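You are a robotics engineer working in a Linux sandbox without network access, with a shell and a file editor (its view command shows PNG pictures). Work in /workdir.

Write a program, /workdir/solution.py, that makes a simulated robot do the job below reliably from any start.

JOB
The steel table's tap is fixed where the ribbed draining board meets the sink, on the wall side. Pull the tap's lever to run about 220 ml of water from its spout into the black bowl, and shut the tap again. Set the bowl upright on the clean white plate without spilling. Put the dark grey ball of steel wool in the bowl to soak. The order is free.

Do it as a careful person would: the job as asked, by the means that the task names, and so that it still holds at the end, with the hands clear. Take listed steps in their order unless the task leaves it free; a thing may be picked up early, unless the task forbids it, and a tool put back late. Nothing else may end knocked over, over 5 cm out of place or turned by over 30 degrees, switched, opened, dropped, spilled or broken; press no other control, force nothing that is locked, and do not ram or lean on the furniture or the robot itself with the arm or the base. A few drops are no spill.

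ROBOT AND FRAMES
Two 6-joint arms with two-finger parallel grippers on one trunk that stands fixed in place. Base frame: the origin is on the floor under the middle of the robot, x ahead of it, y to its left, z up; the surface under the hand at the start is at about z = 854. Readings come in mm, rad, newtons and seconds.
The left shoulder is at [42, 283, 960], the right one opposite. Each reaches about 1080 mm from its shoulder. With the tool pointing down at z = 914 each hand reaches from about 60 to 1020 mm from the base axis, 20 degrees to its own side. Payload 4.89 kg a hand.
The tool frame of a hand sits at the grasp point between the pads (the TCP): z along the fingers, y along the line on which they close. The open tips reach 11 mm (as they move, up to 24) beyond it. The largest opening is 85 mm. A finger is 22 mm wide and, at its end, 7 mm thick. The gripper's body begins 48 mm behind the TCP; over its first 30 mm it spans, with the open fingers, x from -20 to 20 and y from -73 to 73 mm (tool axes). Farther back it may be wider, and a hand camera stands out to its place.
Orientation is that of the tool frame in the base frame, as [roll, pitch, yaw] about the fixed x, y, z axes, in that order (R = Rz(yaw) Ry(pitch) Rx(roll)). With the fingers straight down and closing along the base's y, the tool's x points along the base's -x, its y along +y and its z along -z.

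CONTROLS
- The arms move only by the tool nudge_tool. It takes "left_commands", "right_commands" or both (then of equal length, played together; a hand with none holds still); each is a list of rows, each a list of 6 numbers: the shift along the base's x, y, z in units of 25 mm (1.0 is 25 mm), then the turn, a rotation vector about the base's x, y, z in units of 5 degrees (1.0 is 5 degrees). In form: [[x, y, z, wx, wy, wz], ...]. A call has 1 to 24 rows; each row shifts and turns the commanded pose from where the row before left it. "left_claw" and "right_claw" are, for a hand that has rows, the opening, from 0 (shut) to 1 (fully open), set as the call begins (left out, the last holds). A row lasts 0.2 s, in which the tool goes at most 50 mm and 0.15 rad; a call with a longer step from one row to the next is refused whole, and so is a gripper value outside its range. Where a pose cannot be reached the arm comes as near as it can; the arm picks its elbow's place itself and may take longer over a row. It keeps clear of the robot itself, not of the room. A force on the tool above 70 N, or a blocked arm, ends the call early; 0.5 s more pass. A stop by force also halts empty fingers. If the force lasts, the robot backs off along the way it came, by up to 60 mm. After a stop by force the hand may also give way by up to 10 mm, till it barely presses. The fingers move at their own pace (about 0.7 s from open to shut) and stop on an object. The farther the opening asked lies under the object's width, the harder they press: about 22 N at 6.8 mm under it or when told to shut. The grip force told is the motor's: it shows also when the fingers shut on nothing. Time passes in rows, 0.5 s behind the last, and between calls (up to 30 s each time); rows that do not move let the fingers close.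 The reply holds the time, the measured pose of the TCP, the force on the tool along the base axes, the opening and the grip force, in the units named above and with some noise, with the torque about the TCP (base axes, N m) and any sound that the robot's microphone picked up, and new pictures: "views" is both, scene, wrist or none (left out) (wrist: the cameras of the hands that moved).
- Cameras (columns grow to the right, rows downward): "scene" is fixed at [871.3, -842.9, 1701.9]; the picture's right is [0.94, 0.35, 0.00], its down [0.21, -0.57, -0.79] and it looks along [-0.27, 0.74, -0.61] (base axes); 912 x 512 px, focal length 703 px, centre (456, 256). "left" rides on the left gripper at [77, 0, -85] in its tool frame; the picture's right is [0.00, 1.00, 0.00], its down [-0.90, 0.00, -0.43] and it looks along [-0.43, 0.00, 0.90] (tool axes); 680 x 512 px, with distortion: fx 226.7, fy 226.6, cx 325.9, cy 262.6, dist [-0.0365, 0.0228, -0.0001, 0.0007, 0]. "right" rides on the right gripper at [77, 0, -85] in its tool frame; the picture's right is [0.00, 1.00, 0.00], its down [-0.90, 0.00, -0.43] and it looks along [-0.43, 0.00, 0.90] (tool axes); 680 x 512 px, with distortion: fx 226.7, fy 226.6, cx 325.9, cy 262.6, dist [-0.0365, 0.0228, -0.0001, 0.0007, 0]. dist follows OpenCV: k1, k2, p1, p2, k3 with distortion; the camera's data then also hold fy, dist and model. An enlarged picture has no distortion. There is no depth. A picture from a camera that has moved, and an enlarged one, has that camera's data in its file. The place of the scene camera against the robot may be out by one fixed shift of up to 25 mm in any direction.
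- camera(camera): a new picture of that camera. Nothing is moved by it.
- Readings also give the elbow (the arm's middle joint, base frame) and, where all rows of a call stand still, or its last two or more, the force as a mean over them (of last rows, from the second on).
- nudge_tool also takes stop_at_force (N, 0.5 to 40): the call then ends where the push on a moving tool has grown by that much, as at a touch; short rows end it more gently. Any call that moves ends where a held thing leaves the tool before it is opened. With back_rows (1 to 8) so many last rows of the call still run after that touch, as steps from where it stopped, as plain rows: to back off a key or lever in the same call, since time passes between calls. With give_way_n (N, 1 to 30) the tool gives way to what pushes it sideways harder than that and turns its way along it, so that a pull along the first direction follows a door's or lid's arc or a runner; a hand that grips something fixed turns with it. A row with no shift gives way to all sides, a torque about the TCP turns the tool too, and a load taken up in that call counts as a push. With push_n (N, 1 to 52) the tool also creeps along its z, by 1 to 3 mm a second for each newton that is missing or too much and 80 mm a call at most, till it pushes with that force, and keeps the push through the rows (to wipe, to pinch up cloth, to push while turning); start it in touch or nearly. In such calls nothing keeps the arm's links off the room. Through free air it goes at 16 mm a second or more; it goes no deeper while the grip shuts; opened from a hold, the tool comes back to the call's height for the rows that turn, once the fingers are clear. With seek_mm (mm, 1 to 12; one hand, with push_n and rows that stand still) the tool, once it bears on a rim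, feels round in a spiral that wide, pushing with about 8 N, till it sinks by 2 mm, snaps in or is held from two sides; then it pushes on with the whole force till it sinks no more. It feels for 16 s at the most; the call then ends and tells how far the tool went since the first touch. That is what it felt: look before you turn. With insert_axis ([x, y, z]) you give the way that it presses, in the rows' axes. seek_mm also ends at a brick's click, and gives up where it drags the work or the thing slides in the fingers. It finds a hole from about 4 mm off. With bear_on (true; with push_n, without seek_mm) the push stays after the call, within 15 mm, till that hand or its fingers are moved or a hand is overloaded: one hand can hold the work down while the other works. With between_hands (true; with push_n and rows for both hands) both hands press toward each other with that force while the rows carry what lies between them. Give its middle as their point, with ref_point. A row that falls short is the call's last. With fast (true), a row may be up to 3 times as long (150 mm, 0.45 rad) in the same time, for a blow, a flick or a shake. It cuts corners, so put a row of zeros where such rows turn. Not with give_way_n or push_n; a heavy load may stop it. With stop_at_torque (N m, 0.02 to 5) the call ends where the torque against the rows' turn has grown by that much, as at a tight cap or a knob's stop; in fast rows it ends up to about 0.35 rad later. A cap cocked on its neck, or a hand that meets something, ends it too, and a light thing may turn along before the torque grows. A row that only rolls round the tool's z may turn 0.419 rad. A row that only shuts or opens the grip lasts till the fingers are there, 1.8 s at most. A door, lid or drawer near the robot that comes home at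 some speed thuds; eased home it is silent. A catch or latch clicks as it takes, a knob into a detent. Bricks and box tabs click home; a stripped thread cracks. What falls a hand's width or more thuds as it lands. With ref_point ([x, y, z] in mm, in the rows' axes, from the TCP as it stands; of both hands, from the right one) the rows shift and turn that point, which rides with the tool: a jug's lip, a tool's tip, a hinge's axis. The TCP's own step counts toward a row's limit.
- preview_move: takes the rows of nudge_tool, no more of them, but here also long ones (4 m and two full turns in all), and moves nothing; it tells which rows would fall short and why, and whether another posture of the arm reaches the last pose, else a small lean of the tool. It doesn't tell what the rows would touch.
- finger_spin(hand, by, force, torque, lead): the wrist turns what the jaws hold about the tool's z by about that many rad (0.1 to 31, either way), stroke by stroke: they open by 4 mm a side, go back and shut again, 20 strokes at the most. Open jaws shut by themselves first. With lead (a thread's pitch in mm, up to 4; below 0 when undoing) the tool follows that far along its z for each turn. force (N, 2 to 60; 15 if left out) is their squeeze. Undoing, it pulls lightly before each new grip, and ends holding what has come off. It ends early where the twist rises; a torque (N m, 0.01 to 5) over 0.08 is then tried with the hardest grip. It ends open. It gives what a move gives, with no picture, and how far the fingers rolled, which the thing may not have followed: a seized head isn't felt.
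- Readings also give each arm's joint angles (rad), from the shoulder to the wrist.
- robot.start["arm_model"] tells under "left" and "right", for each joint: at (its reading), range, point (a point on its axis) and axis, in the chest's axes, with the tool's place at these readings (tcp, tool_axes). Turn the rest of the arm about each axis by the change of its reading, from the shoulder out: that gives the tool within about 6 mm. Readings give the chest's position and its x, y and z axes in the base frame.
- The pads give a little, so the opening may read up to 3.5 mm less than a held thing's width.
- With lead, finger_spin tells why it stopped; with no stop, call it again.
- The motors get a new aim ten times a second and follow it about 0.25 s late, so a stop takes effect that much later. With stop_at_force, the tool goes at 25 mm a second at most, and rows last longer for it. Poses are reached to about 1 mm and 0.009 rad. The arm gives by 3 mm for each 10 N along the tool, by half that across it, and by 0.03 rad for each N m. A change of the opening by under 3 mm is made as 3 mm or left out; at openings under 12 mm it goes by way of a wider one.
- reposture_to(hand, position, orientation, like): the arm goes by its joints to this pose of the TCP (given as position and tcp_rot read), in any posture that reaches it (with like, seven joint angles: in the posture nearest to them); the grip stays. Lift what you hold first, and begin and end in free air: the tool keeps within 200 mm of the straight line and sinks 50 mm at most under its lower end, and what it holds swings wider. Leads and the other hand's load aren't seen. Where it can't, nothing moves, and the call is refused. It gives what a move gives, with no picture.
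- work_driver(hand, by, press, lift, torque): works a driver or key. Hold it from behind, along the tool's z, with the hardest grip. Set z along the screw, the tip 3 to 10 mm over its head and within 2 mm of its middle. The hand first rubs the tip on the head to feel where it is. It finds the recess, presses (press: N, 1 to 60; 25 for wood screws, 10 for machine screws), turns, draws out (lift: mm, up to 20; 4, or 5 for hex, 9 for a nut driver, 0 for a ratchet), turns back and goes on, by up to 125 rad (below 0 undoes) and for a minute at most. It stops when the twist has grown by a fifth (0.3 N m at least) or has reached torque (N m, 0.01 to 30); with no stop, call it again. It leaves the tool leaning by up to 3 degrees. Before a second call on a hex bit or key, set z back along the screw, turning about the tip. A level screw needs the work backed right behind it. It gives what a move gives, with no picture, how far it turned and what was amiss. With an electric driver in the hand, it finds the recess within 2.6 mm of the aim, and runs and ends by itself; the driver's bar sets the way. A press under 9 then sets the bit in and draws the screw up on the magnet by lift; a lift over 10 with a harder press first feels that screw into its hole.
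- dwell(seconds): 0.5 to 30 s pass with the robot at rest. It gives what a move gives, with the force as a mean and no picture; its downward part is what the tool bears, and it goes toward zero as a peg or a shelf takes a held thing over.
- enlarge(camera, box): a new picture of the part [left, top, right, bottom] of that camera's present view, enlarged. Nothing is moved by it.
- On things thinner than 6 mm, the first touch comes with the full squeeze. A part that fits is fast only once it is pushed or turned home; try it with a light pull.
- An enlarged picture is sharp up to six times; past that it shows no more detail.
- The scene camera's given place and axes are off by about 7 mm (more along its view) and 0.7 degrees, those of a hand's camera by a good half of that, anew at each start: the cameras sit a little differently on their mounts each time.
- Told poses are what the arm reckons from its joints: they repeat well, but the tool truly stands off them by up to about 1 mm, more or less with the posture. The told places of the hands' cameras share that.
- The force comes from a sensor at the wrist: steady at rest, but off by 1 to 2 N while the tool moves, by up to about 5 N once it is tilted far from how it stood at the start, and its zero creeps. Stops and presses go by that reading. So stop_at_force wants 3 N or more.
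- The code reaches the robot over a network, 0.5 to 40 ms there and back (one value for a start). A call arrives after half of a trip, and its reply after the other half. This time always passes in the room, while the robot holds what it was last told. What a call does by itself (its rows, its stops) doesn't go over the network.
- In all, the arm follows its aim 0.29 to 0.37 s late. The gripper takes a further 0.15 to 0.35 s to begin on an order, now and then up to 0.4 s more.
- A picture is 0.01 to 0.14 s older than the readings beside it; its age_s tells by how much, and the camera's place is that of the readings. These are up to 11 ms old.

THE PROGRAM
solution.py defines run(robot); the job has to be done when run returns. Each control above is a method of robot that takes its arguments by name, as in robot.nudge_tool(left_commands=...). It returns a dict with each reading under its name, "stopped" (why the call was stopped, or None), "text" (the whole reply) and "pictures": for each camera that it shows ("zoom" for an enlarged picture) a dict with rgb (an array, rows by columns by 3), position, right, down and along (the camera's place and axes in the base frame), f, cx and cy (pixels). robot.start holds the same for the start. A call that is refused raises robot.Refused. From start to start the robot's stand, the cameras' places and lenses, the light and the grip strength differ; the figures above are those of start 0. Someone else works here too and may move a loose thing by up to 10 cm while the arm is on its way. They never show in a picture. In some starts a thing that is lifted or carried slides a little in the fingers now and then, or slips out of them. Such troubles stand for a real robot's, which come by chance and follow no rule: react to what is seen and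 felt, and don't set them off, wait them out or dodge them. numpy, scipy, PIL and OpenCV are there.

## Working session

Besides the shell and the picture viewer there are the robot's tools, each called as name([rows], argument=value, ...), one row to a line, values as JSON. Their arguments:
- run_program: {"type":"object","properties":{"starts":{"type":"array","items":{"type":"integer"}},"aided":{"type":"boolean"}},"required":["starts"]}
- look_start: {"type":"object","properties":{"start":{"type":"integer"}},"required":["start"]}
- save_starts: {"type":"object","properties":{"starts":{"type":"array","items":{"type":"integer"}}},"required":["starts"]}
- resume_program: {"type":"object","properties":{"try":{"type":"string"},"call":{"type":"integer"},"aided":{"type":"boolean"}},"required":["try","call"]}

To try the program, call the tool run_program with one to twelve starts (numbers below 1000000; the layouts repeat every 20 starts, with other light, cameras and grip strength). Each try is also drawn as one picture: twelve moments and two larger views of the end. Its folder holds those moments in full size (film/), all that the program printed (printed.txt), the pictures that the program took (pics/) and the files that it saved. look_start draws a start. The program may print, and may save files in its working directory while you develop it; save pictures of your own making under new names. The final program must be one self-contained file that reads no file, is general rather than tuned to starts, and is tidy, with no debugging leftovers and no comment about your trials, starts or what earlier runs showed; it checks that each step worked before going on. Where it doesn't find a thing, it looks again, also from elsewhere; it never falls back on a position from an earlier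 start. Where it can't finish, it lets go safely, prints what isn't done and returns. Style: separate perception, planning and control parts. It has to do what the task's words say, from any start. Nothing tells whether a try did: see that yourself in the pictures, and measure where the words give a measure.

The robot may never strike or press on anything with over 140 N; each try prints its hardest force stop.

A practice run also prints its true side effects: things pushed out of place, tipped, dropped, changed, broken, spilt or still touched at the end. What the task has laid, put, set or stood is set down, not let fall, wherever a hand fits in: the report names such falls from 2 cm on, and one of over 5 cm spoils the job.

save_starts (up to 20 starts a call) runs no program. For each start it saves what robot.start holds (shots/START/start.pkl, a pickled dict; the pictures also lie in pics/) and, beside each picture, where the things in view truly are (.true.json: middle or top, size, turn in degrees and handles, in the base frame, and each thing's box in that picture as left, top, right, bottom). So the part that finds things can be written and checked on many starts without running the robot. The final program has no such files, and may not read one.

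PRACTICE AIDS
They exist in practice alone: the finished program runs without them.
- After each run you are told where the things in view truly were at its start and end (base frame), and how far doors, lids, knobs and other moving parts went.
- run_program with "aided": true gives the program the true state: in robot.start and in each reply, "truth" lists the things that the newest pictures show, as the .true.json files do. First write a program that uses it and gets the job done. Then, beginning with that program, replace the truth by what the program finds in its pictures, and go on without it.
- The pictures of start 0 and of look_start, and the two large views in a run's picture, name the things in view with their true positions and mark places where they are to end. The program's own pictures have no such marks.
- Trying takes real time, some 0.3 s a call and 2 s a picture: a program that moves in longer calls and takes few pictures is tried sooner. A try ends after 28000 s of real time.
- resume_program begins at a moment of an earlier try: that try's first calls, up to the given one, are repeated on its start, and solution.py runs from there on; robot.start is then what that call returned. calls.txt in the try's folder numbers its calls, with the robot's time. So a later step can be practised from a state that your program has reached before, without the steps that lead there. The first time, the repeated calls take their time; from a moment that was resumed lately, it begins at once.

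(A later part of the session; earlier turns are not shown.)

```bash
cd /workdir/dev && cat build.sh && cat a_head.py b_shapes.py
```

```text
#!/bin/bash
cd /workdir/dev
cat a_head.py b_shapes.py c_vision.py d_plan.py e_ctrl.py f_job.py > final.py
if [ "$1" = final ]; then cp final.py ../solution.py; else cat final.py ${1:-z_spy.py} > ../solution.py; fi
python3 -m py_compile ../solution.py && rm -rf ../__pycache__ && wc -l final.py
"""Run 220 ml from the tap into the black bowl, set it on the plate and put the steel wool in.

The left hand carries the bowl by its rim and weighs it while the right hand works the lever.
Lengths are in mm, angles in rad, forces in N; places are in the base frame unless stated.
"""
import time
from collections import namedtuple
from functools import lru_cache, partial

import cv2
import numpy as np
from scipy.spatial.transform import Rotation
from scipy.stats import theilslopes

WANTED_ML = 220.0
BOARD_Z = 854.0
UP = np.array([0.0, 0.0, 1.0])


class Failure(Exception):
    """A step could not be done."""


class Slipped(Failure):
    """A held thing has left the fingers."""


# ----------------------------------------------------------------------------------------------
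# Geometry
# ----------------------------------------------------------------------------------------------

class Pose(namedtuple("Pose", "at axes")):
    """A frame: its origin and its axes as columns. `a @ b` is b, given in a, seen from outside."""

    def __matmul__(self, other):
        return Pose(self.place(other.at), self.axes @ other.axes)

    def place(self, point):
        return self.at + np.asarray(point, float) @ self.axes.T

    def inverse(self):
        return Pose(-self.at @ self.axes, self.axes.T)

    def shifted(self, shift):
        return Pose(self.at + shift, self.axes)


def unit(vector):
    vector = np.asarray(vector, float)
    return vector / (np.linalg.norm(vector, axis=-1, keepdims=True) + 1e-12)


def turn(rotation_vector):
    return Rotation.from_rotvec(rotation_vector).as_matrix()


def frame(z, y):
    """Axes with the given z, and y as near to the given one as can be."""
    z = unit(z)
    y = unit(y - z * np.dot(y, z))
    return np.column_stack([np.cross(y, z), y, z])


def heading(angle):
    """Level unit vectors at these angles from x."""
    return np.stack([np.cos(angle), np.sin(angle), np.zeros_like(angle)], axis=-1)


def level_distance(a, b):
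    return float(np.linalg.norm(a[:2] - b[:2]))


def at_height(point, z):
    return np.array([point[0], point[1], z])


# ----------------------------------------------------------------------------------------------
# Perception: the shapes that are looked for
# ----------------------------------------------------------------------------------------------
# A shape is a function of the eye's place in the thing's own frame, one row for each trial pose.
# It gives the edges seen from there. An edge's polarity tells which side of it is the brighter:
# +1 the right of its tangent in the picture, -1 the left, 0 either.

Edges = namedtuple("Edges", "points tangents polarity")


def joined(*parts):
    return Edges(*(np.concatenate(field, axis=1) for field in zip(*parts)))


def edges(eye, points, tangents, polarity=0):
    shape = (len(eye), np.shape(points)[-2])
    return Edges(np.broadcast_to(points, shape + (3,)), np.broadcast_to(tangents, shape + (3,)),
                 np.broadcast_to(polarity, shape))


def arc(eye, centre, radius, count, reach=np.pi, polarity=0):
    """A level circle, as far as `reach` to either side of its point nearest to the eye."""
    offset = eye - centre
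    angles = np.arctan2(offset[:, 1:2], offset[:, :1]) + np.linspace(-reach, reach, count)
    outward = heading(angles)
    return edges(eye, centre + radius * outward, np.cross(UP, outward), polarity)


def rod(eye, start, end, radii, count):
    """The two flanks of a round rod."""
    start, end = np.array(start, float), np.array(end, float)
    along, steps = unit(end - start), (np.arange(count)[:, None] + 0.5) / count
    side = unit(np.cross(along, eye - start))[:, None]
    middle, radius = start + steps * (end - start), radii[0] + steps * (radii[-1] - radii[0])
    return joined(*(edges(eye, middle + sign * radius * side, along) for sign in (1, -1)))


# The gripper, in its tool frame. The hand camera's axes are the picture's right, down and depth.
CAMERA_MOUNT = Pose(np.array([77.0, 0.0, -85.0]), frame([-0.43, 0.0, 0.903], [-0.903, 0.0, -0.43]))
FULL_OPENING = 85.0
OPEN_FINGER_EDGES = (  # from, to, polarity and number of points, on the gripper's +y side
    ((12.9, 42.7, -27.9), (12.9, 42.7, 3.1), 1, 10),
    ((12.9, 48.0, -27.9), (12.9, 48.0, 3.1), 0, 4),
    ((12.9, 43.0, -29.5), (12.9, 47.5, -29.5), -1, 3),
    ((12.9, 43.0, 4.2), (12.9, 48.0, 4.2), 0, 2),
    ((-9.1, 42.4, -26.9), (-9.1, 42.4, 5.1), -1, 10),
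    ((21.4, 29.8, -49.6), (21.4, 18.5, -62.4), 0, 8),
    ((21.4, 46.5, -43.9), (21.4, 37.7, -55.6), 0, 4),
    ((19.4, 6.6, -54.5), (19.4, 13.0, -54.5), -1, 5),
    ((19.4, 0.0, -56.1), (19.4, 6.6, -54.5), -1, 4),
)


def open_gripper_shape(eye):
    parts = []
    for start, end, polarity, count in OPEN_FINGER_EDGES:
        for side in (1, -1):
            a, b = np.multiply(start, [1, side, 1]), np.multiply(end, [1, side, 1])
            steps = (np.arange(count)[:, None] + 0.5) / count
            parts.append(edges(eye, a + steps * (b - a), unit(b - a), polarity * side))
    return joined(*parts)


def gripper_hulls(opening):
    """Corners of convex pieces that together cover the gripper at this opening."""
    half = opening / 2
    tip = 8 + 14 * np.sqrt(max(0.0, 1 - (opening / FULL_OPENING) ** 1.5))
    pad = [(x, half + y, z) for x in (-12, 12) for y in (-1, 9) for z in (tip, tip - 38)]
    link = [(-12, half - 1, tip - 34), (14, half + 20, tip - 34), (20, 74, -72), (20, 8, -72)]
    palm = [(20, y, z) for y in (-40, 40) for z in (-50, -80)]
    return [np.multiply(hull, [1, side, 1]) for hull in (pad, link) for side in (1, -1)] + [
        np.array(palm)]


# The bowl, the plate and the wool stand on their origins.
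BOWL_HEIGHT, BOWL_RADIUS, BOWL_WALL_LEAN = 65.0, 83.0, np.radians(22)
PLATE_HEIGHT, PLATE_RADIUS, PLATE_FLOOR = 20.0, 99.3, 6.5
WOOL_HEIGHT, WOOL_RADIUS = 35.0, 37.0

# The bowl's inside from its floor up: heights, the radius at each, and the ml that it holds so far.
LEVELS = np.arange(4.5, 60, 0.25)
LEVEL_RADII = np.interp(LEVELS, [4.5, 14, 26, 41, 65], [36, 48, 61, 71, 80])
LEVEL_ML = np.cumsum(np.pi * LEVEL_RADII ** 2 * 0.25) / 1000


def rim_shape(eye):
    """The rim's outer edge, and on the near side the inner edge of its lighter top."""
    return joined(arc(eye, BOWL_HEIGHT * UP, BOWL_RADIUS - 1.0, 72),
                  arc(eye, BOWL_HEIGHT * UP, BOWL_RADIUS - 3.6, 28, reach=1.5, polarity=1))


def bowl_shape(eye, water_ml):
    """The rim, and the edge of the water or of the bare floor."""
    level, radius = (np.interp(water_ml, LEVEL_ML, table) for table in (LEVELS, LEVEL_RADII))
    return joined(rim_shape(eye), arc(eye, level * UP, radius, 32))


def plate_shape(eye):
    return arc(eye, PLATE_HEIGHT * UP, PLATE_RADIUS, 96, polarity=-1)


def wool_shape(eye):
    """The wires that run outward over the flattened ball (+1), and the smooth ground around (-1)."""
    outward, half = heading(np.linspace(0, 2 * np.pi, 120, endpoint=False)), WOOL_HEIGHT / 2
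    slant = np.arcsin(np.resize([0.4, 0.75, 0.57, 0.92], (120, 1)))
    wires = edges(eye, WOOL_RADIUS * np.sin(slant) * outward + half * (1 + np.cos(slant)) * UP,
                  unit(WOOL_RADIUS * np.cos(slant) * outward - half * np.sin(slant) * UP), 1)
    return joined(wires, arc(eye, half * UP, WOOL_RADIUS + 7, 60, polarity=-1))


# The tap's origin lies in the board's plane under the mixer, x toward the wall, y toward the sink.
LEVER_PIVOT = np.array([8.4, 5.5, 85.0])
LEVER_ROOT, LEVER_TIP = np.array([-17.5, -11.6, 101.7]), np.array([-70.9, -46.7, 106.2])
NOZZLE, NOZZLE_RADIUS = np.array([-108.8, 149.4, 103.0]), 24.0


def mixer_shape(eye):
    return joined(
        arc(eye, 6 * UP, 25.5, 12, reach=1.9),
        arc(eye, 6 * UP, 20.4, 8, reach=1.3),
        arc(eye, 79.5 * UP, 21.5, 8, reach=1.2),
        arc(eye, 111 * UP, 20.0, 20),
        rod(eye, 10 * UP, 106 * UP, [20.4, 21.5], 10),
        rod(eye, LEVER_ROOT, LEVER_TIP, [4.0], 16))


def spray_head_shape(eye):
    return joined(
        rod(eye, NOZZLE + 4 * UP, NOZZLE + 14 * UP, [NOZZLE_RADIUS], 2),
        arc(eye, NOZZLE + 23.5 * UP, 16.5, 4, reach=1.1),
        rod(eye, (-109.3, 149.8, 129), (-110.6, 151.1, 208), [16.4, 12.4], 8),
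        rod(eye, (-110.9, 151.4, 224), (-111.4, 151.8, 250), [14.5], 3),
        rod(eye, (-111.5, 151.9, 256), (-112.2, 152.5, 296), [5.5], 4))


def tap_shape(eye):
    """The mixer and the spray head, with the riser, its spring and the arm between them."""
    return joined(
        mixer_shape(eye),
        spray_head_shape(eye),
        rod(eye, (40.4, -2.6, 121), (41.8, 7.8, 226), [9.6], 10),
        rod(eye, (41.9, 8.2, 230), (41.9, 8.2, 320), [13.0, 12.0], 6),
        rod(eye, (28.8, 20.5, 243.7), (-95.2, 136.7, 243.7), [5.5], 12))
```

```bash
cd /workdir/dev && cat c_vision.py d_plan.py
```

```text
# ----------------------------------------------------------------------------------------------
# Perception: pictures, and shapes fitted to them
# ----------------------------------------------------------------------------------------------

Sighting = namedtuple("Sighting", "pose score")


class View:
    """A hand camera's picture, with the camera's pose and the gripper masked out."""

    def __init__(self, picture, camera, gripper=()):
        self.picture, self.camera = picture, camera
        self.grey = picture["rgb"].astype(np.float32).mean(axis=2)
        self.clear = np.ones_like(self.grey)
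        for hull in gripper:
            cv2.fillConvexPoly(self.clear, cv2.convexHull(self.project(hull).astype(np.int32)), 0)

    def project(self, points):
        """The pixels of these points; what lies behind the camera falls outside the picture."""
        local = (points - self.camera.at) @ self.camera.axes
        depth = np.maximum(local[..., 2], 1.0)
        x = np.where(depth > 1, local[..., 0] / depth, 3).clip(-3, 3)
        y = (local[..., 1] / depth).clip(-3, 3)
        lens = self.picture
        k1, k2, p1, p2, k3 = lens.get("dist", np.zeros(5))
        r2 = x * x + y * y
        gain = 1 + r2 * (k1 + r2 * (k2 + r2 * k3))
        u = x * gain + 2 * p1 * x * y + p2 * (r2 + 2 * x * x)
        v = y * gain + 2 * p2 * x * y + p1 * (r2 + 2 * y * y)
        return np.stack([lens["f"] * u + lens["cx"], lens.get("fy", lens["f"]) * v + lens["cy"]], -1)

    def gradient(self, blur):
        return np.dstack(np.gradient(cv2.GaussianBlur(self.grey, (0, 0), blur))[::-1])

    @lru_cache(maxsize=16)
    def slopes(self, blur):
        """The brightness gradient over the contrast around it, so that dim edges count too."""
        slope = self.gradient(blur)
        contrast = cv2.GaussianBlur(np.linalg.norm(slope, axis=2), (0, 0), 2 * blur + 1)
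        return slope * (self.clear / (2.5 * contrast + 1 / blur))[..., None]

    @lru_cache(maxsize=4)
    def grain(self, blur):
        """The cosine and sine of twice the fine grain's angle, and how tangled it is, up to 1."""
        x, y = np.moveaxis(self.gradient(0.6) - self.gradient(1.5), 2, 0)
        layers = np.dstack([y * y - x * x, -2 * x * y, x * x + y * y, self.grey])
        cos, sin, power, light = np.moveaxis(cv2.GaussianBlur(layers, (0, 0), blur), 2, 0)
        tangle = np.sqrt(np.maximum(power - np.hypot(cos, sin), 0)) / (light + 20)
        return np.dstack([cos / (power + 0.5), sin / (power + 0.5),
                          self.clear * np.clip(tangle / 0.04 - 0.4, 0, 1)])

    def trace(self, lines):
        """The pixels of these lines' points, and the way that the lines run there."""
        pixels = self.project(lines.points)
        return pixels, unit(self.project(lines.points + 0.5 * lines.tangents) - pixels)

    def edge_support(self, lines, blur):
        """How well an edge in the picture bears out each point of these lines; about 1 at best."""
        pixels, along = self.trace(lines)
        slope = sample(self.slopes(blur), pixels)
        across = slope[..., 1] * along[..., 0] - slope[..., 0] * along[..., 1]
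        across = np.where(lines.polarity == 0, np.abs(across), across * lines.polarity)
        return np.maximum(across, 0) - np.abs((slope * along).sum(axis=-1))

    def wire_support(self, lines, blur):
        """How well the picture shows tangled wire along lines of polarity +1 and none on others."""
        pixels, along = self.trace(lines)
        cos, sin, tangle = np.moveaxis(sample(self.grain(blur), pixels), 2, 0)
        x, y = along[..., 0], along[..., 1]
        alike = cos * (x * x - y * y) + sin * 2 * x * y
        return tangle * np.where(lines.polarity > 0, 1 + alike, -1.5)


def sample(image, pixels):
    """The image's values at these pixels, and 0 outside it."""
    return cv2.remap(image, pixels.astype(np.float32), None, cv2.INTER_LINEAR)


def matcher(views, shape, support=View.edge_support):
    """A function that scores trial poses of the shape by its support in the views."""
    def match(trials, blur):
        back = np.swapaxes(trials.axes, 1, 2)
        total = 0.0
        for view in views:
            seen = shape(np.einsum("nij,nj->ni", back, view.camera.at - trials.at))
            lines = Edges(trials.at[:, None] + seen.points @ back, seen.tangents @ back,
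                          seen.polarity)
            total += support(view, lines, blur).mean(axis=1)
        return total / len(views)
    return match


def refine(match, guess, spread, blurs, about=None, tries=300):
    """The best pose near the guess, by narrowing random trials from coarse blur to fine.

    `spread` tells how far the guess may be off: three shifts and three turns in the frame `about`.
    """
    about = guess if about is None else about
    inner, spread, random = about.inverse() @ guess, np.array(spread), np.random.default_rng(0)

    def poses(steps):
        axes = about.axes @ turn(steps[:, 3:] * spread[3:])
        return Pose(about.place(steps[:, :3] * spread[:3]) + axes @ inner.at, axes @ inner.axes)

    middle, scatter = np.zeros(6), np.eye(6)
    for blur in np.repeat(blurs, 4).tolist():
        steps = random.multivariate_normal(middle, scatter, tries)
        merit = match(poses(steps), blur) - 0.002 * (steps ** 2).sum(axis=1)
        best = steps[np.argsort(-merit)[:tries // 10]]
        scatter = 0.2 * scatter + 0.8 * (best - middle).T @ (best - middle) / len(best)
        middle = best.mean(axis=0)
    found = poses(middle[None])
    return Sighting(Pose(found.at[0], found.axes[0]), float(match(found, blurs[-1])[0]))


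def peaks(match, around, reach, step, count):
    """The best few places, well apart, on a level grid that reaches so far around a pose."""
    x, y = (np.arange(-far, far + step, step) for far in np.broadcast_to(reach, 2))
    places = around.place(np.stack(np.meshgrid(x, y, [0.0]), axis=-1).reshape(-1, 3))
    scores = np.concatenate([
        match(Pose(batch, np.broadcast_to(around.axes, (len(batch), 3, 3))), 2.5)
        for batch in np.array_split(places, 1 + len(places) // 2000)])
    found = []
    for _ in range(count):
        best = places[np.argmax(scores)]
        found.append(Pose(best, around.axes))
        scores[np.linalg.norm(places - best, axis=1) < 4 * step] = -np.inf
    return found


def best_of(sightings):
    return max(sightings, key=lambda sighting: sighting.score)


# ----------------------------------------------------------------------------------------------
# Perception: finding things
# ----------------------------------------------------------------------------------------------

Thing = namedtuple("Thing", "name shape support least_score")
PLATE = Thing("plate", plate_shape, View.edge_support, 0.2)
WOOL = Thing("steel wool", wool_shape, View.wire_support, 0.45)


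def bowl_with(water_ml):
    return Thing("bowl", partial(bowl_shape, water_ml=water_ml), View.edge_support, 0.2)


def calibrate_mount(picture):
    """The hand camera's true pose in the tool frame, from how it sees the open fingers."""
    match = matcher([View(picture, CAMERA_MOUNT)], open_gripper_shape)
    gripper = refine(match, Pose(np.zeros(3), np.eye(3)), [4, 4, 6, 0.004, 0.004, 0.004],
                     (5, 3, 1.8, 1.2, 1.2), about=CAMERA_MOUNT, tries=600)
    return gripper.pose.inverse() @ CAMERA_MOUNT if gripper.score > 0.25 else None


def locate(views, thing, near, reach):
    """Where the thing stands, at the height of `near` and within reach of it; None if unseen."""
    match = matcher(views, thing.shape, thing.support)
    distance = min(np.linalg.norm(view.camera.at - near) for view in views)
    step = max(2.5, 4 * distance / views[0].picture["f"])
    found = best_of(refine(match, guess, [step, step, 0, 0, 0, 0], (2.0, 1.2), tries=120)
                    for guess in peaks(match, Pose(near, np.eye(3)), reach, step, 3))
    return found.pose.at if found.score > thing.least_score else None


def locate_tap(views):
    """The tap's rough pose on the table ahead; None unless one place clearly fits best."""
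    match, ahead = matcher(views, tap_shape), np.array([800.0, 0.0, BOARD_Z])
    found = [refine(match, guess, [6, 6, 0, 0, 0, 0.05], (2.0, 1.2), tries=120)
             for yaw in np.linspace(-0.25, 0.25, 5)
             for guess in peaks(match, Pose(ahead, turn(yaw * UP)), (250, 400), 8, 2)]
    best = best_of(found)
    rival = max((other.score for other in found
                 if level_distance(other.pose.at, best.pose.at) > 50), default=0.0)
    return best.pose if best.score > max(0.17, 1.2 * rival) else None


def refine_tap(views, rough):
    """The tap's exact pose from near views; None unless it shows there with its lever down."""
    whole = matcher(views, tap_shape)
    tap = best_of(refine(whole, guess, [4, 4, 2, 0, 0, 0.02], (2.0, 1.2))
                  for guess in peaks(whole, rough, 24, 3, 2)).pose
    mixer = refine(matcher(views, mixer_shape), tap, [2, 2, 2, 0, 0, 0.005], (1.2, 1.0))
    return mixer.pose if mixer.score > 0.2 else None


def bowl_in_hand(view, tool, grasped):
    """The bowl's pose in the tool frame, given how it lay when grasped; None if it is not there.

    The pads hold the wall flat, so the bowl can slide along the fingers but turn only a little.
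    """
    match = matcher([view], rim_shape)
    found = best_of(refine(match, tool @ grasped.shifted([0, 0, slide]),
                           [2, 0.6, 6, 0.012, 0.025, 0.005], (2.0, 1.4, 1.0), about=tool, tries=200)
                    for slide in (0, 10, 20, 30))
    return tool.inverse() @ found.pose if found.score > 0.1 else None


def water_seen(view, bowl):
    """The ml in the bowl, from the level circle of the water's edge; None if none shows."""
    outward = heading(np.linspace(0, 2 * np.pi, 90, endpoint=False))
    shores = bowl.place(LEVELS[:, None] * UP)[:, None] + LEVEL_RADII[:, None, None] * outward
    scores = view.edge_support(Edges(shores, np.cross(UP, outward), -1), 1.2).mean(axis=1)
    return float(LEVEL_ML[np.argmax(scores)]) if scores.max() > 0.14 else None


# ----------------------------------------------------------------------------------------------
# Planning: poses and routes
# ----------------------------------------------------------------------------------------------

FINGERS_DOWN = frame(-UP, np.array([0.0, 1.0, 0.0]))
SHUT_FINGERTIP = 24.0  # how far the shut fingers reach beyond the TCP

# Lifts of the carried bowl: clear of what lies on the board, or under the nozzle and the lever.
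HIGH_LIFT, LOW_LIFT = 42.0, NOZZLE[2] - BOWL_HEIGHT - 11

# Places in the tap's frame: two near views of the tap, and overhead views of the draining board.
TAP_EYES = ((-215, 0, 235), (-120, -190, 235))
BOARD_STATIONS = ((-170, -190, 280), (-280, -290, 240), (-260, -60, 260), (-110, -250, 240))


def aiming(eye, target):
    """The tool pose that puts its camera at `eye`, with the target just beyond the fingertips."""
    sight = unit(target - eye)
    sideways = unit(np.cross(UP, sight))
    axes = frame(turn(np.radians(13.5) * sideways) @ sight, sideways)
    return Pose(eye - axes @ CAMERA_MOUNT.at, axes)


def survey_poses(attempt):
    """Poses of the left and the right hand, near the robot, to look for the tap from."""
    shift = (0, -130, 130)[attempt]
    target = np.array([800.0, 60 + 2 * shift, BOARD_Z + 40])
    return [aiming(np.array([360.0, y + shift, BOARD_Z + 300]), target) for y in (190, -170)]


def left_rest(tap):
    return tap @ Pose(np.array([-330.0, 200, 320]), FINGERS_DOWN)


def right_rest(tap):
    """Out of the left arm's way, with a view over the draining board."""
    return aiming(tap.place([-190, -490, 290]), tap.place([-90, -210, 0]))


def backed_off(pose, distance):
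    return pose.shifted(-distance * pose.axes[:, 2])


def rim_grasp():
    """The tool's pose in the bowl's frame: astride the wall, on the side away from the tap."""
    outward = heading(np.radians(150))
    axes = frame(-np.sin(BOWL_WALL_LEAN) * outward - np.cos(BOWL_WALL_LEAN) * UP, outward)
    return Pose((BOWL_RADIUS - 1) * outward + BOWL_HEIGHT * UP + 11 * axes[:, 2], axes)


def bowl_approach(tap, place):
    """The poses by which the left hand comes down on the rim of a bowl standing there."""
    grasp = Pose(place, tap.axes) @ rim_grasp()
    return [backed_off(grasp, 100).shifted(40 * UP), backed_off(grasp, 48), grasp]


def grip_depth(held):
    """How much of the wall lies between the pads, for this pose of the bowl in the tool frame."""
    return SHUT_FINGERTIP - held.place(backed_off(rim_grasp(), 11).at)[2]


def route_to_spout(tap, place):
    """Level way points of the bowl from the board, round the lever, to under the nozzle."""
    lane = NOZZLE[0] - BOWL_RADIUS - NOZZLE_RADIUS - 18
    corner = max(tap.inverse().place(place)[1], LEVER_TIP[1] - 40)
    return [place, tap.place([lane, corner, 0]), tap.place([lane, NOZZLE[1], 0]), tap.place(NOZZLE)]


def carrying_height(tap, start, end):
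    """The height of the bowl's foot on this leg: low wherever the tap hangs over the rim."""
    way = tap.inverse().place(np.linspace(start, end, 30))[:, :2]
    overhangs = [(NOZZLE, NOZZLE_RADIUS), (LEVER_TIP, 5), ((LEVER_TIP + LEVER_ROOT) / 2, 5)]
    gap = min(np.linalg.norm(way - at[:2], axis=1).min() - radius for at, radius in overhangs)
    return tap.at[2] + (HIGH_LIFT if gap > BOWL_RADIUS + 12 else LOW_LIFT)


def lever_grasp(tap):
    """Leaning along the lever from its free end, with a finger on either side of it."""
    along = unit(at_height(LEVER_TIP - LEVER_ROOT, 0))
    axes = frame(-np.sin(0.6) * along - np.cos(0.6) * UP, np.cross(along, UP))
    return tap @ backed_off(Pose(LEVER_TIP - 17 * along - 2 * UP, axes), 10)


def lever_raised(tap, grasp, angle):
    """The pose of the hand that holds the lever, with the lever pulled up by this angle."""
    pivot = Pose(tap.place(LEVER_PIVOT), lever_grasp(tap).axes)
    return pivot @ Pose(np.zeros(3), turn([0, angle, 0])) @ pivot.inverse() @ grasp


def wool_approach(bowl_place, place):
    """The poses by which the right hand comes down on the wool, its flat side to the bowl."""
    across = unit(np.cross(UP, bowl_place - place))
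    axes = frame(-UP, across if across[1] > 0 else -across)
    return [Pose(place + height * UP, axes) for height in (170, 70, WOOL_HEIGHT / 2)]
```

```bash
cd /workdir/dev && cat e_ctrl.py f_job.py
```

```text
# ----------------------------------------------------------------------------------------------
# Control: one hand
# ----------------------------------------------------------------------------------------------

ROW_SECONDS, ROW_TURN, MOST_ROWS = 0.2, 0.14, 24


class Hand:
    """An arm with its gripper, force sensor and camera. Both hands share one set of readings."""

    def __init__(self, robot, side, readings):
        self.robot, self.side, self.readings = robot, side, readings
        self.mount = CAMERA_MOUNT

    def read(self, name):
        return self.readings[f"{self.side}_{name}"]

    @property
    def pose(self):
        return Pose(np.array(self.read("position"), float),
                    Rotation.from_euler("xyz", self.read("tcp_rot")).as_matrix())

    @property
    def opening(self):
        return self.read("opening")

    def play(self, rows, opening=None, **options):
        """Play these rows (mm and rad); the result tells why they were cut short, if they were."""
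        rows = np.array(rows, float) / ([25] * 3 + [np.radians(5)] * 3)
        options[f"{self.side}_commands"] = rows.tolist()
        if opening is not None:
            options[f"{self.side}_claw"] = opening / FULL_OPENING
        reply = self.robot.nudge_tool(**options)
        self.readings.update(reply)
        return reply["stopped"]

    def step_to(self, goal):
        """The shift and the rotation vector that lead from the tool's pose to the goal."""
        spin = Rotation.from_matrix(goal.axes @ self.pose.axes.T).as_rotvec()
        return np.concatenate([goal.at - self.pose.at, spin])

    def move(self, goal, opening=None, speed=230.0, **options):
        """Go straight to the goal, easing in and out, at no more than `speed` mm a second."""
        step = self.step_to(goal)
        count = 1.5 * max(np.linalg.norm(step[:3]) / (speed * ROW_SECONDS),
                          np.linalg.norm(step[3:]) / ROW_TURN)
        legs = int(count / (MOST_ROWS - 1)) + 1
        share = np.linspace(0, 1, int(count / legs) + 2)
        rows = np.diff(share * share * (3 - 2 * share), append=1)[:, None] * step / legs
        for _ in range(legs):
            stopped = self.play(rows, opening, **options)
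            if stopped:
                raise Failure(f"the {self.side} hand was stopped: {stopped}")
        miss = self.step_to(goal)
        if np.linalg.norm(miss[:3]) > 8 or np.linalg.norm(miss[3:]) > 0.08:
            raise Failure(f"the {self.side} hand cannot reach its goal")

    def grip(self, opening, rise=0.0):
        """Drive the fingers to this opening, raising the hand meanwhile by `rise`."""
        self.play(np.outer([0, 0.3, 0.4, 0.3, 0, 0], [0, 0, rise, 0, 0, 0]), opening)

    def force(self, seconds=0.5):
        """The mean force on the tool while the robot rests."""
        self.readings.update(self.robot.dwell(seconds=seconds))
        return np.array(self.read("mean force"))

    def load(self):
        return -self.force()[2]

    def picture(self):
        return self.robot.camera(camera=self.side)["pictures"][self.side]

    def look(self):
        tool = self.pose
        return View(self.picture(), tool @ self.mount,
                    [tool.place(hull) for hull in gripper_hulls(self.opening)])

    def calibrate(self):
        """Measure how the camera sits on its mount; the fingers must be fully open."""
        self.mount = calibrate_mount(self.picture()) or CAMERA_MOUNT


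# ----------------------------------------------------------------------------------------------
# Control: the job
# ----------------------------------------------------------------------------------------------

NEWTON_PER_ML = 0.00981
SHORT_ML = 15.0  # a bowl that lacks more than this is topped up
LEVER_LAG = 0.8  # seconds of flow that pass in the calls that open and shut the tap
CARRY_SPEED, CARRY_LEG = 110.0, 90.0
WOOL_GRIP = 46.0


class Job:
    """The steps of the job, and what is known of the things in it."""

    def __init__(self, robot):
        self.readings = dict(robot.start)
        self.left, self.right = (Hand(robot, side, self.readings) for side in ("left", "right"))
        self.tap = self.bowl = self.plate = self.wool = None
        self.tap_views = []
        self.held = None  # the bowl's pose in the left tool frame, while it is held
        self.lever_grip = None  # the right hand's pose on the shut lever, while it holds it
        self.holding_wool = False
        self.lever_angle, self.flow = np.radians(7), None
        self.water, self.tap_shut, self.on_plate, self.soaking = 0.0, True, False, False

    def undone(self):
        checks = (("running the water into the bowl", self.water > WANTED_ML - SHORT_ML),
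                  ("shutting the tap", self.tap_shut),
                  ("setting the bowl on the plate", self.on_plate),
                  ("putting the steel wool in the bowl", self.soaking))
        return [step for step, done in checks if not done]

    def do(self):
        self.find_tap()
        self.bowl, self.plate = self.search(bowl_with(0)), self.search(PLATE)
        for _ in range(6):
            try:
                if not self.on_plate:
                    self.bring_bowl_to_plate()
                elif not self.soaking:
                    self.bring_wool_to_bowl()
            except Slipped as mishap:
                print(f"{mishap}; looking for it again")
                self.withdraw()
            self.inspect()
            if not self.undone():
                return

    # Looking ------------------------------------------------------------------------------

    def find_tap(self):
        for hand in (self.left, self.right):
            hand.grip(FULL_OPENING)
            hand.calibrate()
        views = []
        for attempt in range(3):
            for hand, pose in zip((self.left, self.right), survey_poses(attempt)):
                hand.move(pose)
                views.append(hand.look())
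            rough = locate_tap(views)
            if rough is None:
                continue
            self.left.move(left_rest(rough))
            self.tap_views = []
            for eye in TAP_EYES:
                self.right.move(aiming(rough.place(eye), rough.place([-30, 10, 80])))
                self.tap_views.append(self.right.look())
            self.tap = refine_tap(self.tap_views, rough)
            if self.tap is not None:
                return
            self.right.move(right_rest(rough))
        raise Failure("the tap is not to be seen")

    def search(self, thing, heights=(0.0,)):
        """Look for a thing from over the draining board, from one place after another."""
        for station in BOARD_STATIONS:
            self.right.move(self.tap @ Pose(np.array(station, float), FINGERS_DOWN), FULL_OPENING)
            view = self.right.look()
            for height in heights:
                middle = at_height(self.tap.place([-170, -170, 0]), BOARD_Z + height)
                place = locate([view], thing, middle, (230, 260))
                if place is not None:
                    return place
        raise Failure(f"the {thing.name} is not to be seen")

    def home_in(self, hand, opening, thing, place, approach):
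        """Take the hand through the approach's poses, and follow the thing if it is moved."""
        for _ in range(5):
            hand.move(approach(place)[0], opening)
            for stage, next_stage in ((0, 1), (1, 2), (2, None)):
                seen = locate([hand.look()], thing, place, 130)
                if seen is None or level_distance(seen, place) > (25, 12, 7)[stage]:
                    break
                if next_stage is None:
                    return place
                place = seen
                hand.move(approach(place)[next_stage], speed=150 / next_stage)
            for pose in approach(place)[:stage][::-1]:
                hand.move(pose, speed=120)
            if seen is None:
                self.withdraw()
                seen = self.search(thing, [place[2] - BOARD_Z])
                self.right.move(right_rest(self.tap))
            place = seen
        raise Failure(f"the {thing.name} does not stay in place")

    def inspect(self):
        """See from above whether the bowl stands on the plate and the wool lies in it."""
        self.plate = self.search(PLATE)
        bowl = self.search(bowl_with(self.water), [PLATE_FLOOR, 0.0])
        self.on_plate = self.water > 0 and level_distance(bowl, self.plate) < 20
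        self.bowl = at_height(bowl, BOARD_Z + PLATE_FLOOR * self.on_plate)
        afloat = self.bowl + (np.interp(self.water, LEVEL_ML, LEVELS) - 7) * UP
        self.soaking = locate([self.right.look()], WOOL, afloat, 35) is not None

    # The bowl -----------------------------------------------------------------------------

    def bring_bowl_to_plate(self):
        self.right.move(right_rest(self.tap))
        self.take_bowl()
        if self.water < WANTED_ML - SHORT_ML:
            self.carry_along(route_to_spout(self.tap, self.bowl))
            self.fill_bowl()
            self.right.move(right_rest(self.tap))
            self.carry_along(route_to_spout(self.tap, self.plate)[:0:-1])
        self.bring_over_plate()
        self.set_bowl_down(at_height(self.plate, BOARD_Z + PLATE_FLOOR))
        self.withdraw()

    def take_bowl(self):
        self.bowl = self.home_in(self.left, 42, bowl_with(self.water), self.bowl,
                                 partial(bowl_approach, self.tap))
        self.left.grip(0)
        self.check_bowl_hold()

    def check_bowl_hold(self):
        """Measure how the bowl lies in the fingers now."""
        pinched = 1.8 < self.left.opening < 12
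        self.held = pinched and bowl_in_hand(self.left.look(), self.left.pose,
                                             rim_grasp().inverse()) or None
        if self.held is None:
            raise Slipped("the bowl is not in the fingers")

    @property
    def held_bowl(self):
        return self.left.pose @ self.held

    def carry_to(self, place):
        """Carry the bowl upright to this place in short legs, making up for any slide."""
        for _ in range(12):
            way = place - self.held_bowl.at
            if np.linalg.norm(way) < 6:
                return
            leg = way / np.ceil(np.linalg.norm(way) / CARRY_LEG)
            goal = Pose(at_height(self.held_bowl.at + leg, place[2]), self.tap.axes)
            try:
                self.left.move(goal @ self.held.inverse(), speed=CARRY_SPEED)
            finally:
                self.check_bowl_hold()
        raise Failure("the bowl does not keep still in the fingers")

    def carry_along(self, route):
        for place in route:
            start = self.held_bowl.at
            if level_distance(start, place) > 5:
                height = carrying_height(self.tap, start, place)
                self.carry_to(at_height(start, height))
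                self.carry_to(at_height(place, height))

    def bring_over_plate(self):
        """Bring the bowl over the plate's middle, and follow the plate if it is moved."""
        views = [self.right.look()]
        for _ in range(5):
            seen = locate(views, PLATE, self.plate, 130)
            if seen is None:
                self.carry_along(route_to_spout(self.tap, self.plate)[1:3])
                seen = self.search(PLATE)
                self.right.move(right_rest(self.tap))
            self.plate = seen
            if level_distance(self.held_bowl.at, self.plate) <= 5:
                return
            self.carry_along([self.plate])
            views = [self.left.look(), self.right.look()]
        raise Failure("the plate does not stay in place")

    def set_bowl_down(self, place):
        """Lower the bowl in small steps until the ground takes its weight, and let go."""
        self.carry_to(place + 16 * UP)
        carried = self.left.load()
        for _ in range(16):
            self.left.play([[0, 0, -2, 0, 0, 0]])
            if carried - self.left.load() > 1.5 + NEWTON_PER_ML * self.water * 0.6:
                break
        else:
            raise Failure("nothing bears the bowl")
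        self.bowl, self.held = place, None
        self.left.grip(34)

    # The tap ------------------------------------------------------------------------------

    def fill_bowl(self):
        self.take_lever()
        for _ in range(5):
            self.run_water()
            if self.water > WANTED_ML - SHORT_ML:
                break
        else:
            raise Failure("the tap does not fill the bowl")
        self.release_lever()

    def take_lever(self):
        self.right.move(backed_off(lever_grasp(self.tap), 100), 34)
        tap = refine_tap(self.tap_views + 2 * [self.right.look()], self.tap)
        if tap is None:
            raise Failure("the tap's lever is not to be seen")
        self.tap = tap
        self.right.move(backed_off(lever_grasp(tap), 45))
        self.right.move(lever_grasp(tap), speed=25, stop_at_force=10)
        free = self.right.force()
        self.right.grip(0)
        self.lever_grip = self.right.pose
        if not 5 < self.right.opening < 14:
            raise Failure("the lever is not in the fingers")
        across = self.lever_grip.axes[:, 1]
        for _ in range(3):
            push = np.dot(self.right.force() - free, across)
            if abs(push) < 4:
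                break
            self.right.play([np.concatenate([0.15 * push * across, np.zeros(3)])])
        self.lever_grip = self.right.pose

    def turn_lever(self, angle):
        step = self.right.step_to(lever_raised(self.tap, self.lever_grip, angle))
        self.right.play([step / 2] * 2 if np.linalg.norm(step[3:]) < 2 * ROW_TURN else [step / 4] * 4)

    def run_water(self):
        """Open the tap until the missing water has run, and shut it.

        The scale's zero jumps whenever an arm moves, so what has run is taken from how fast the
        weight grows. The level in the hand's camera checks it.
        """
        self.tap_shut = False
        self.turn_lever(self.lever_angle)
        began, times, loads, level = self.readings["time"] - LEVER_LAG, [], [], self.water
        flow, left_over = self.flow, (WANTED_ML - self.water) / self.flow - LEVER_LAG if self.flow else 9
        while left_over > 1.2:
            level = water_seen(self.left.look(), self.held_bowl) or level
            loads.append(self.left.load())
            times.append(self.readings["time"] - began)
            if len(times) >= 4:
                flow = max(theilslopes(loads, times)[0] / NEWTON_PER_ML,
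                           (level - self.water - 20) / times[-1])
            if flow is not None:
                left_over = (WANTED_ML - self.water) / flow - times[-1] if flow > 6 else 0
        time.sleep(max(0.0, left_over))
        ran = max(0.0, flow) * (max(times, default=LEVER_LAG) + max(0.0, left_over))
        self.shut_tap()
        self.check_bowl_hold()
        seen = water_seen(self.left.look(), self.held_bowl)
        self.water += ran
        if seen is not None and abs(seen - self.water) > 30:
            self.water = seen
        self.flow = flow if flow > 6 else None
        if self.flow is None:
            self.lever_angle += np.radians(3)

    def shut_tap(self):
        """Push the lever down on its stop, and a little further for as long as the bowl gains."""
        for beyond in np.radians([1.8, 3, 4.5]):
            self.turn_lever(-beyond)
            loads = [self.left.load() for _ in range(5)]
            self.tap_shut = np.median(np.diff(loads)) < 0.05
            if self.tap_shut:
                return
        raise Failure("the water keeps running")

    def release_lever(self):
        self.lever_grip = None
        self.right.grip(34)
        self.right.move(backed_off(self.right.pose, 100), speed=120)

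    # The steel wool -----------------------------------------------------------------------

    def bring_wool_to_bowl(self):
        self.wool = self.home_in(self.right, FULL_OPENING, WOOL, self.search(WOOL),
                                 partial(wool_approach, self.bowl))
        self.right.grip(WOOL_GRIP, rise=8)
        self.holding_wool = True
        grasp = self.right.pose
        under_tool = grasp.at[2] - self.wool[2]
        high = self.bowl[2] + BOWL_HEIGHT + 22 + under_tool
        self.carry_wool(at_height(grasp.at, high))
        for _ in range(5):
            self.carry_wool(at_height(self.bowl, high))
            seen = locate([self.right.look()], bowl_with(self.water), self.bowl, 130)
            if seen is None:
                raise Failure("the bowl is not under the steel wool")
            settled, self.bowl = level_distance(seen, self.bowl) < 6, seen
            if settled:
                break
        self.carry_wool(self.bowl + (18 + under_tool) * UP)
        self.holding_wool = False
        self.right.grip(76)
        self.right.move(backed_off(self.right.pose, 100), speed=100)

    def carry_wool(self, place):
        try:
            self.right.move(Pose(place, self.right.pose.axes), speed=CARRY_SPEED)
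        finally:
            if self.right.read("grasp_force") < 3:
                self.holding_wool = False
                raise Slipped("the steel wool is not in the fingers")

    # Clearing away ------------------------------------------------------------------------

    def withdraw(self):
        """Take both empty hands up and out of the way."""
        for hand, rest in ((self.right, right_rest), (self.left, left_rest)):
            if hand.pose.at[2] < BOARD_Z + 150:
                hand.move(backed_off(hand.pose, 90), max(34, hand.opening), speed=120)
            hand.move(rest(self.tap), FULL_OPENING)


def run(robot):
    job = Job(robot)
    try:
        job.do()
    except (Failure, robot.Refused) as reason:
        print(f"Giving up: {reason}")
    job.withdraw()
    print("Not done: " + "; ".join(job.undone()) if job.undone() else "Done.")
```

```bash
cd /workdir/dev && cat z_spy.py lib.py common.py; ls /workdir /workdir/runs /workdir/dev; df -h /workdir; nproc
```

```text
# ---- development wrapper
import pickle, os
np.set_printoptions(precision=1,suppress=True,linewidth=170)
NAMES={'bowl':'plastic bowl','plate':'side plate','steel wool':'steel scourer'}
LOG=open('log.txt','w')
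def log(*a): print('%6.1f'%SPY.t,*a,file=LOG,flush=True)
class Spy:
    def __init__(s,r):
        s.r=r; s.start=r.start; s.Refused=r.Refused; s.truth={}; s.prev={}; s.rd={}; s.t=0; s.n=0; s.calls=0; s.note(r.start,'start')
    def note(s,rep,what):
        if 'left_position' in rep: s.rd.update({k:v for k,v in rep.items() if k not in('pictures','truth','arm_model')}); s.t=rep['time']
        tr=rep.get('truth') or []
        if isinstance(tr,dict): tr=tr.get('things',[])
        for t in tr:
            n=t['name']
            if n in NAMES.values():
                h='right' if n=='steel scourer' else 'left'
                rel=Pose(np.array(s.rd[h+'_position']),Rotation.from_euler('xyz',s.rd[h+'_tcp_rot']).as_matrix()).inverse().place(t['centre']); c=np.array(t['centre'])
                if n in s.prev:
                    c0,r0=s.prev[n]
                    if np.linalg.norm(c-c0)>3.5 and np.linalg.norm(rel-r0)>4: log('EVENT',n,c0,'->',c,'rel',r0,'->',rel,'tilt',t['tilt'],'open',s.rd[h+'_opening'])
                s.prev[n]=(c,rel)
            s.truth[n]=t
        if rep.get('stopped'): log('STOPPED',what,rep['stopped'])
        return rep
    def __getattr__(s,name):
        def f(**k):
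            s.calls+=1; rep=s.note(getattr(s.r,name)(**k),name)
            if name=='camera':
                s.n+=1; h=k['camera']; pic=dict(rep['pictures'][h]); pic['rgb']=cv2.imencode('.png',pic['rgb'])[1]
                pickle.dump(dict(pic=pic,side=h,rd=dict(s.rd),truth=dict(s.truth),mount=[tuple(JOB.left.mount),tuple(JOB.right.mount)][h=='right']),open('v%03d.pkl'%s.n,'wb'))
            return rep
        return f
def foot(n):
    t=SPY.truth.get(n); return None if t is None else np.array(t['centre'])-UP*t['size'][2]/2
LAST=[]
def wrap(name,after):
    g=globals(); f=g[name]
    def w(*a,**k):
        LAST.clear(); r=f(*a,**k); after(r,*a,**k); return r
    g[name]=w
_refine=refine
def refine(*a,**k):
    r=_refine(*a,**k); LAST.append(r); return r
def scores(): 
    b=max(LAST,key=lambda s:s.score); return '%.2f/%.2f'%(b.score,max([s.score for s in LAST if np.linalg.norm(s.pose.at-b.pose.at)>40]+[0]))
def _loc(r,views,thing,near,reach):
    f=foot(NAMES[thing.name]); log('v%03d'%SPY.n,'locate',thing.name,r,scores(),'' if f is None or r is None else 'err %s'%(r-f))
wrap('locate',_loc)
def _tap(r,views,*a):
    t=SPY.truth.get('spray spout'); e=''
    if t and r: e='err %s'%(r.at-(np.array(t['pivot'])-[802,134,940]+[759.7,139.1,854]))
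    log('v%03d'%SPY.n,'tap',None if r is None else (r.at,round(float(np.degrees(r.axes[1,0])),1)),scores(),'last %.2f'%LAST[-1].score,e)
wrap('locate_tap',_tap); wrap('refine_tap',_tap)
def _held(r,view,tool,g):
    t=SPY.truth.get('plastic bowl')
    if r is None: log('v%03d'%SPY.n,'held None',scores()); return
    b=tool@r; log('v%03d'%SPY.n,'held',b.at,'depth %.1f tilt %.1f'%(grip_depth(r),np.degrees(np.arccos(b.axes[2,2]))),scores(),'open',SPY.rd['left_opening'],'' if t is None else 'err %s tilt %s'%(b.place(UP*32.5)-t['centre'],t['tilt']))
wrap('bowl_in_hand',_held)
wrap('water_seen',lambda r,*a: log('v%03d'%SPY.n,'water seen',r and round(r)))
wrap('calibrate_mount',lambda r,*a: log('mount',r and r.at,scores()))
def wrapm(cls,name,after):
    f=getattr(cls,name)
    def w(s,*a,**k):
        r=f(s,*a,**k); after(s,r,*a,**k); return r
    setattr(cls,name,w)
wrapm(Hand,'force',lambda s,r,*a,**k: log(s.side,'force',np.round(r,2).tolist(),'z',s.pose.at[2]))
wrapm(Hand,'grip',lambda s,r,*a,**k: log(s.side,'grip',a,'->',s.opening,s.read('grasp_force'),'F',s.read('force'),s.pose.at))
wrapm(Job,'run_water',lambda s,r: (log('WATER',round(s.water),'flow',s.flow),print('water',round(s.water),'flow',s.flow and round(s.flow,1))))
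wrapm(Job,'turn_lever',lambda s,r,a: log('lever',round(np.degrees(a),1),s.right.read('force'),s.right.read('wrist_torque'),[t.get('now') for n,t in SPY.truth.items() if 'lever' in n]))
wrapm(Job,'carry_wool',lambda s,r,a: log('wool carried',s.right.pose.at,s.right.opening,s.right.read('grasp_force')))
wrapm(Job,'inspect',lambda s,r: log('INSPECT',s.undone(),'calls',SPY.calls))
_init=Job.__init__
def _i(s,r):
    global JOB
    JOB=s; _init(s,r)
Job.__init__=_i
_run=run
def run(robot):
    global SPY
    SPY=Spy.__new__(Spy); SPY.t=0; SPY.__init__(robot); _run(SPY)
import sys,time,pickle
from common import *
for f in ('a_head','b_shapes','c_vision'): exec(open('/workdir/dev/%s.py'%f).read())
def tool(rd,h): return Pose(np.array(rd[h+'_position']),Rotation.from_euler('xyz',rd[h+'_tcp_rot']).as_matrix())
_m={}
def mount(i,h):
    if (i,h) not in _m: _m[i,h]=calibrate_mount(load(i)[0]['pictures'][h]).pose
    return _m[i,h]
def old(i,name,h):
    d=pickle.load(open(f'/workdir/runs/005_start{i}/{name}.pkl','rb')); t=tool(d['rd'],h)
    v=View(d['pic'],t@mount(i,h),[t.place(x) for x in gripper_hulls(d['rd'][h+'_opening'])]); v.truth=d['truth']; v.tool=t; v.rd=d['rd']; return v
def draw(v,shape=None,pose=None,s=1,mask=False,blur=1.2,im=None):
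    if im is None: im=cv2.resize(gam(v.picture['rgb'],.7),None,fx=s,fy=s,interpolation=cv2.INTER_CUBIC)
    if mask: im[cv2.resize(v.clear,None,fx=s,fy=s)<.5,2]=160
    if shape is not None:
        e=shape(pose.inverse().place(v.camera.at)[None]); L=Edges(pose.place(e.points),e.tangents@pose.axes.T,e.polarity)
        for uv,q in zip(v.project(L.points)[0],v.edge_support(L,blur)[0]): dots(im,uv,(0,255,0) if q>.2 else (255,0,0),s,1)
    return im
def foot(v,n):
    t=v.truth[n]; return np.array(t['centre'])-UP*t['size'][2]/2
import pickle, json, numpy as np, cv2
def load(i):
    d=pickle.load(open(f'/workdir/shots/{i}/start.pkl','rb'))
    T={}
    for c in ('scene','left','right'):
        for t in json.load(open(f'/workdir/shots/{i}/pics/000_{c}.true.json'))['things']:
            T.setdefault(t['name'],t)
    return d,T
def save(name,rgb):
    cv2.imwrite('/workdir/dev/out/'+name,np.ascontiguousarray(rgb[...,::-1]) if rgb.ndim==3 else rgb)
def grid(ims,cols):
    h=max(i.shape[0] for i in ims); w=max(i.shape[1] for i in ims)
    rows=(len(ims)+cols-1)//cols
    o=np.zeros((rows*h,cols*w,3),np.uint8)
    for k,i in enumerate(ims):
        if i.ndim==2: i=np.dstack([i]*3)
        o[k//cols*h:k//cols*h+i.shape[0],k%cols*w:k%cols*w+i.shape[1]]=i
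    return o
np.set_printoptions(precision=2,suppress=True,linewidth=150)
def proj(p,X):
    X=np.asarray(X,float)-p['position']
    z=X@p['along']; x=X@p['right']/z; y=X@p['down']/z
    d=p.get('dist')
    if d is not None:
        k1,k2,p1,p2,k3=d; r2=x*x+y*y; g=1+k1*r2+k2*r2*r2+k3*r2**3
        x,y=x*g+2*p1*x*y+p2*(r2+2*x*x),y*g+p1*(r2+2*y*y)+2*p2*x*y
    return np.stack([p['f']*x+p['cx'],p.get('fy',p['f'])*y+p['cy']],-1)
def ray(p,uv):
    uv=np.asarray(uv,float).reshape(-1,2)
    K=np.array([[p['f'],0,p['cx']],[0,p.get('fy',p['f']),p['cy']],[0,0,1]])
    n=cv2.undistortPoints(uv[:,None],K,np.asarray(p.get('dist',np.zeros(5))))[:,0]
    d=n[:,:1]*p['right']+n[:,1:]*p['down']+p['along']
    return d/np.linalg.norm(d,axis=1,keepdims=True)
def onz(p,uv,z):
    d=ray(p,uv); return p['position']+d*((z-p['position'][2])/d[:,2])[:,None]
def circ(c,r,n=90):
    a=np.linspace(0,2*np.pi,n,endpoint=False); return np.array(c,float)+r*np.stack([np.cos(a),np.sin(a),0*a],1)
def dots(im,uv,col=(255,0,0),s=1,r=1):
    for u,v in np.reshape(uv,(-1,2)):
        if abs(u)<1e4 and abs(v)<1e4: cv2.circle(im,(int(round((u+.5)*s-.5)),int(round((v+.5)*s-.5))),r,col,-1)
def pk(run,name): return pickle.load(open(f'/workdir/runs/{run}/{name}.pkl','rb'))['pic']
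def gam(im,g=0.6): return (255*(im/255.)**g).astype(np.uint8)
/workdir:
dev
pics
runs
shots
solution.py
start0

/workdir/dev:
a_head.py
b_shapes.py
build.sh
c_vision.py
cal.py
cal0r.npy
common.py
d_plan.py
e1.py
e2.py
e3.py
e4.py
e5.py
e_ctrl.py
f_job.py
final.py
fit0.py
g1.py
g2.py
lib.py
lib0.py
out
p0.py
t1.py
t2.py
t3.py
t4.py
u1.py
u10.py
u2.py
u3.py
u4.py
u5.py
u6.py
u7.py
u8.py
u9.py
z_spy.py

/workdir/runs:
002_start0
003_start0
004_start1
005_start2
005_start3
005_start4
005_start5
005_start6
005_start7
006_start7
007_start7
008_start7
009_start0
010_start8
011_start1
011_start10
011_start11
011_start12
011_start4
011_start5
011_start7
011_start9
Filesystem      Size  Used Avail Use% Mounted on
/dev/vda        252G  2.5G   79G   3% /
2
```

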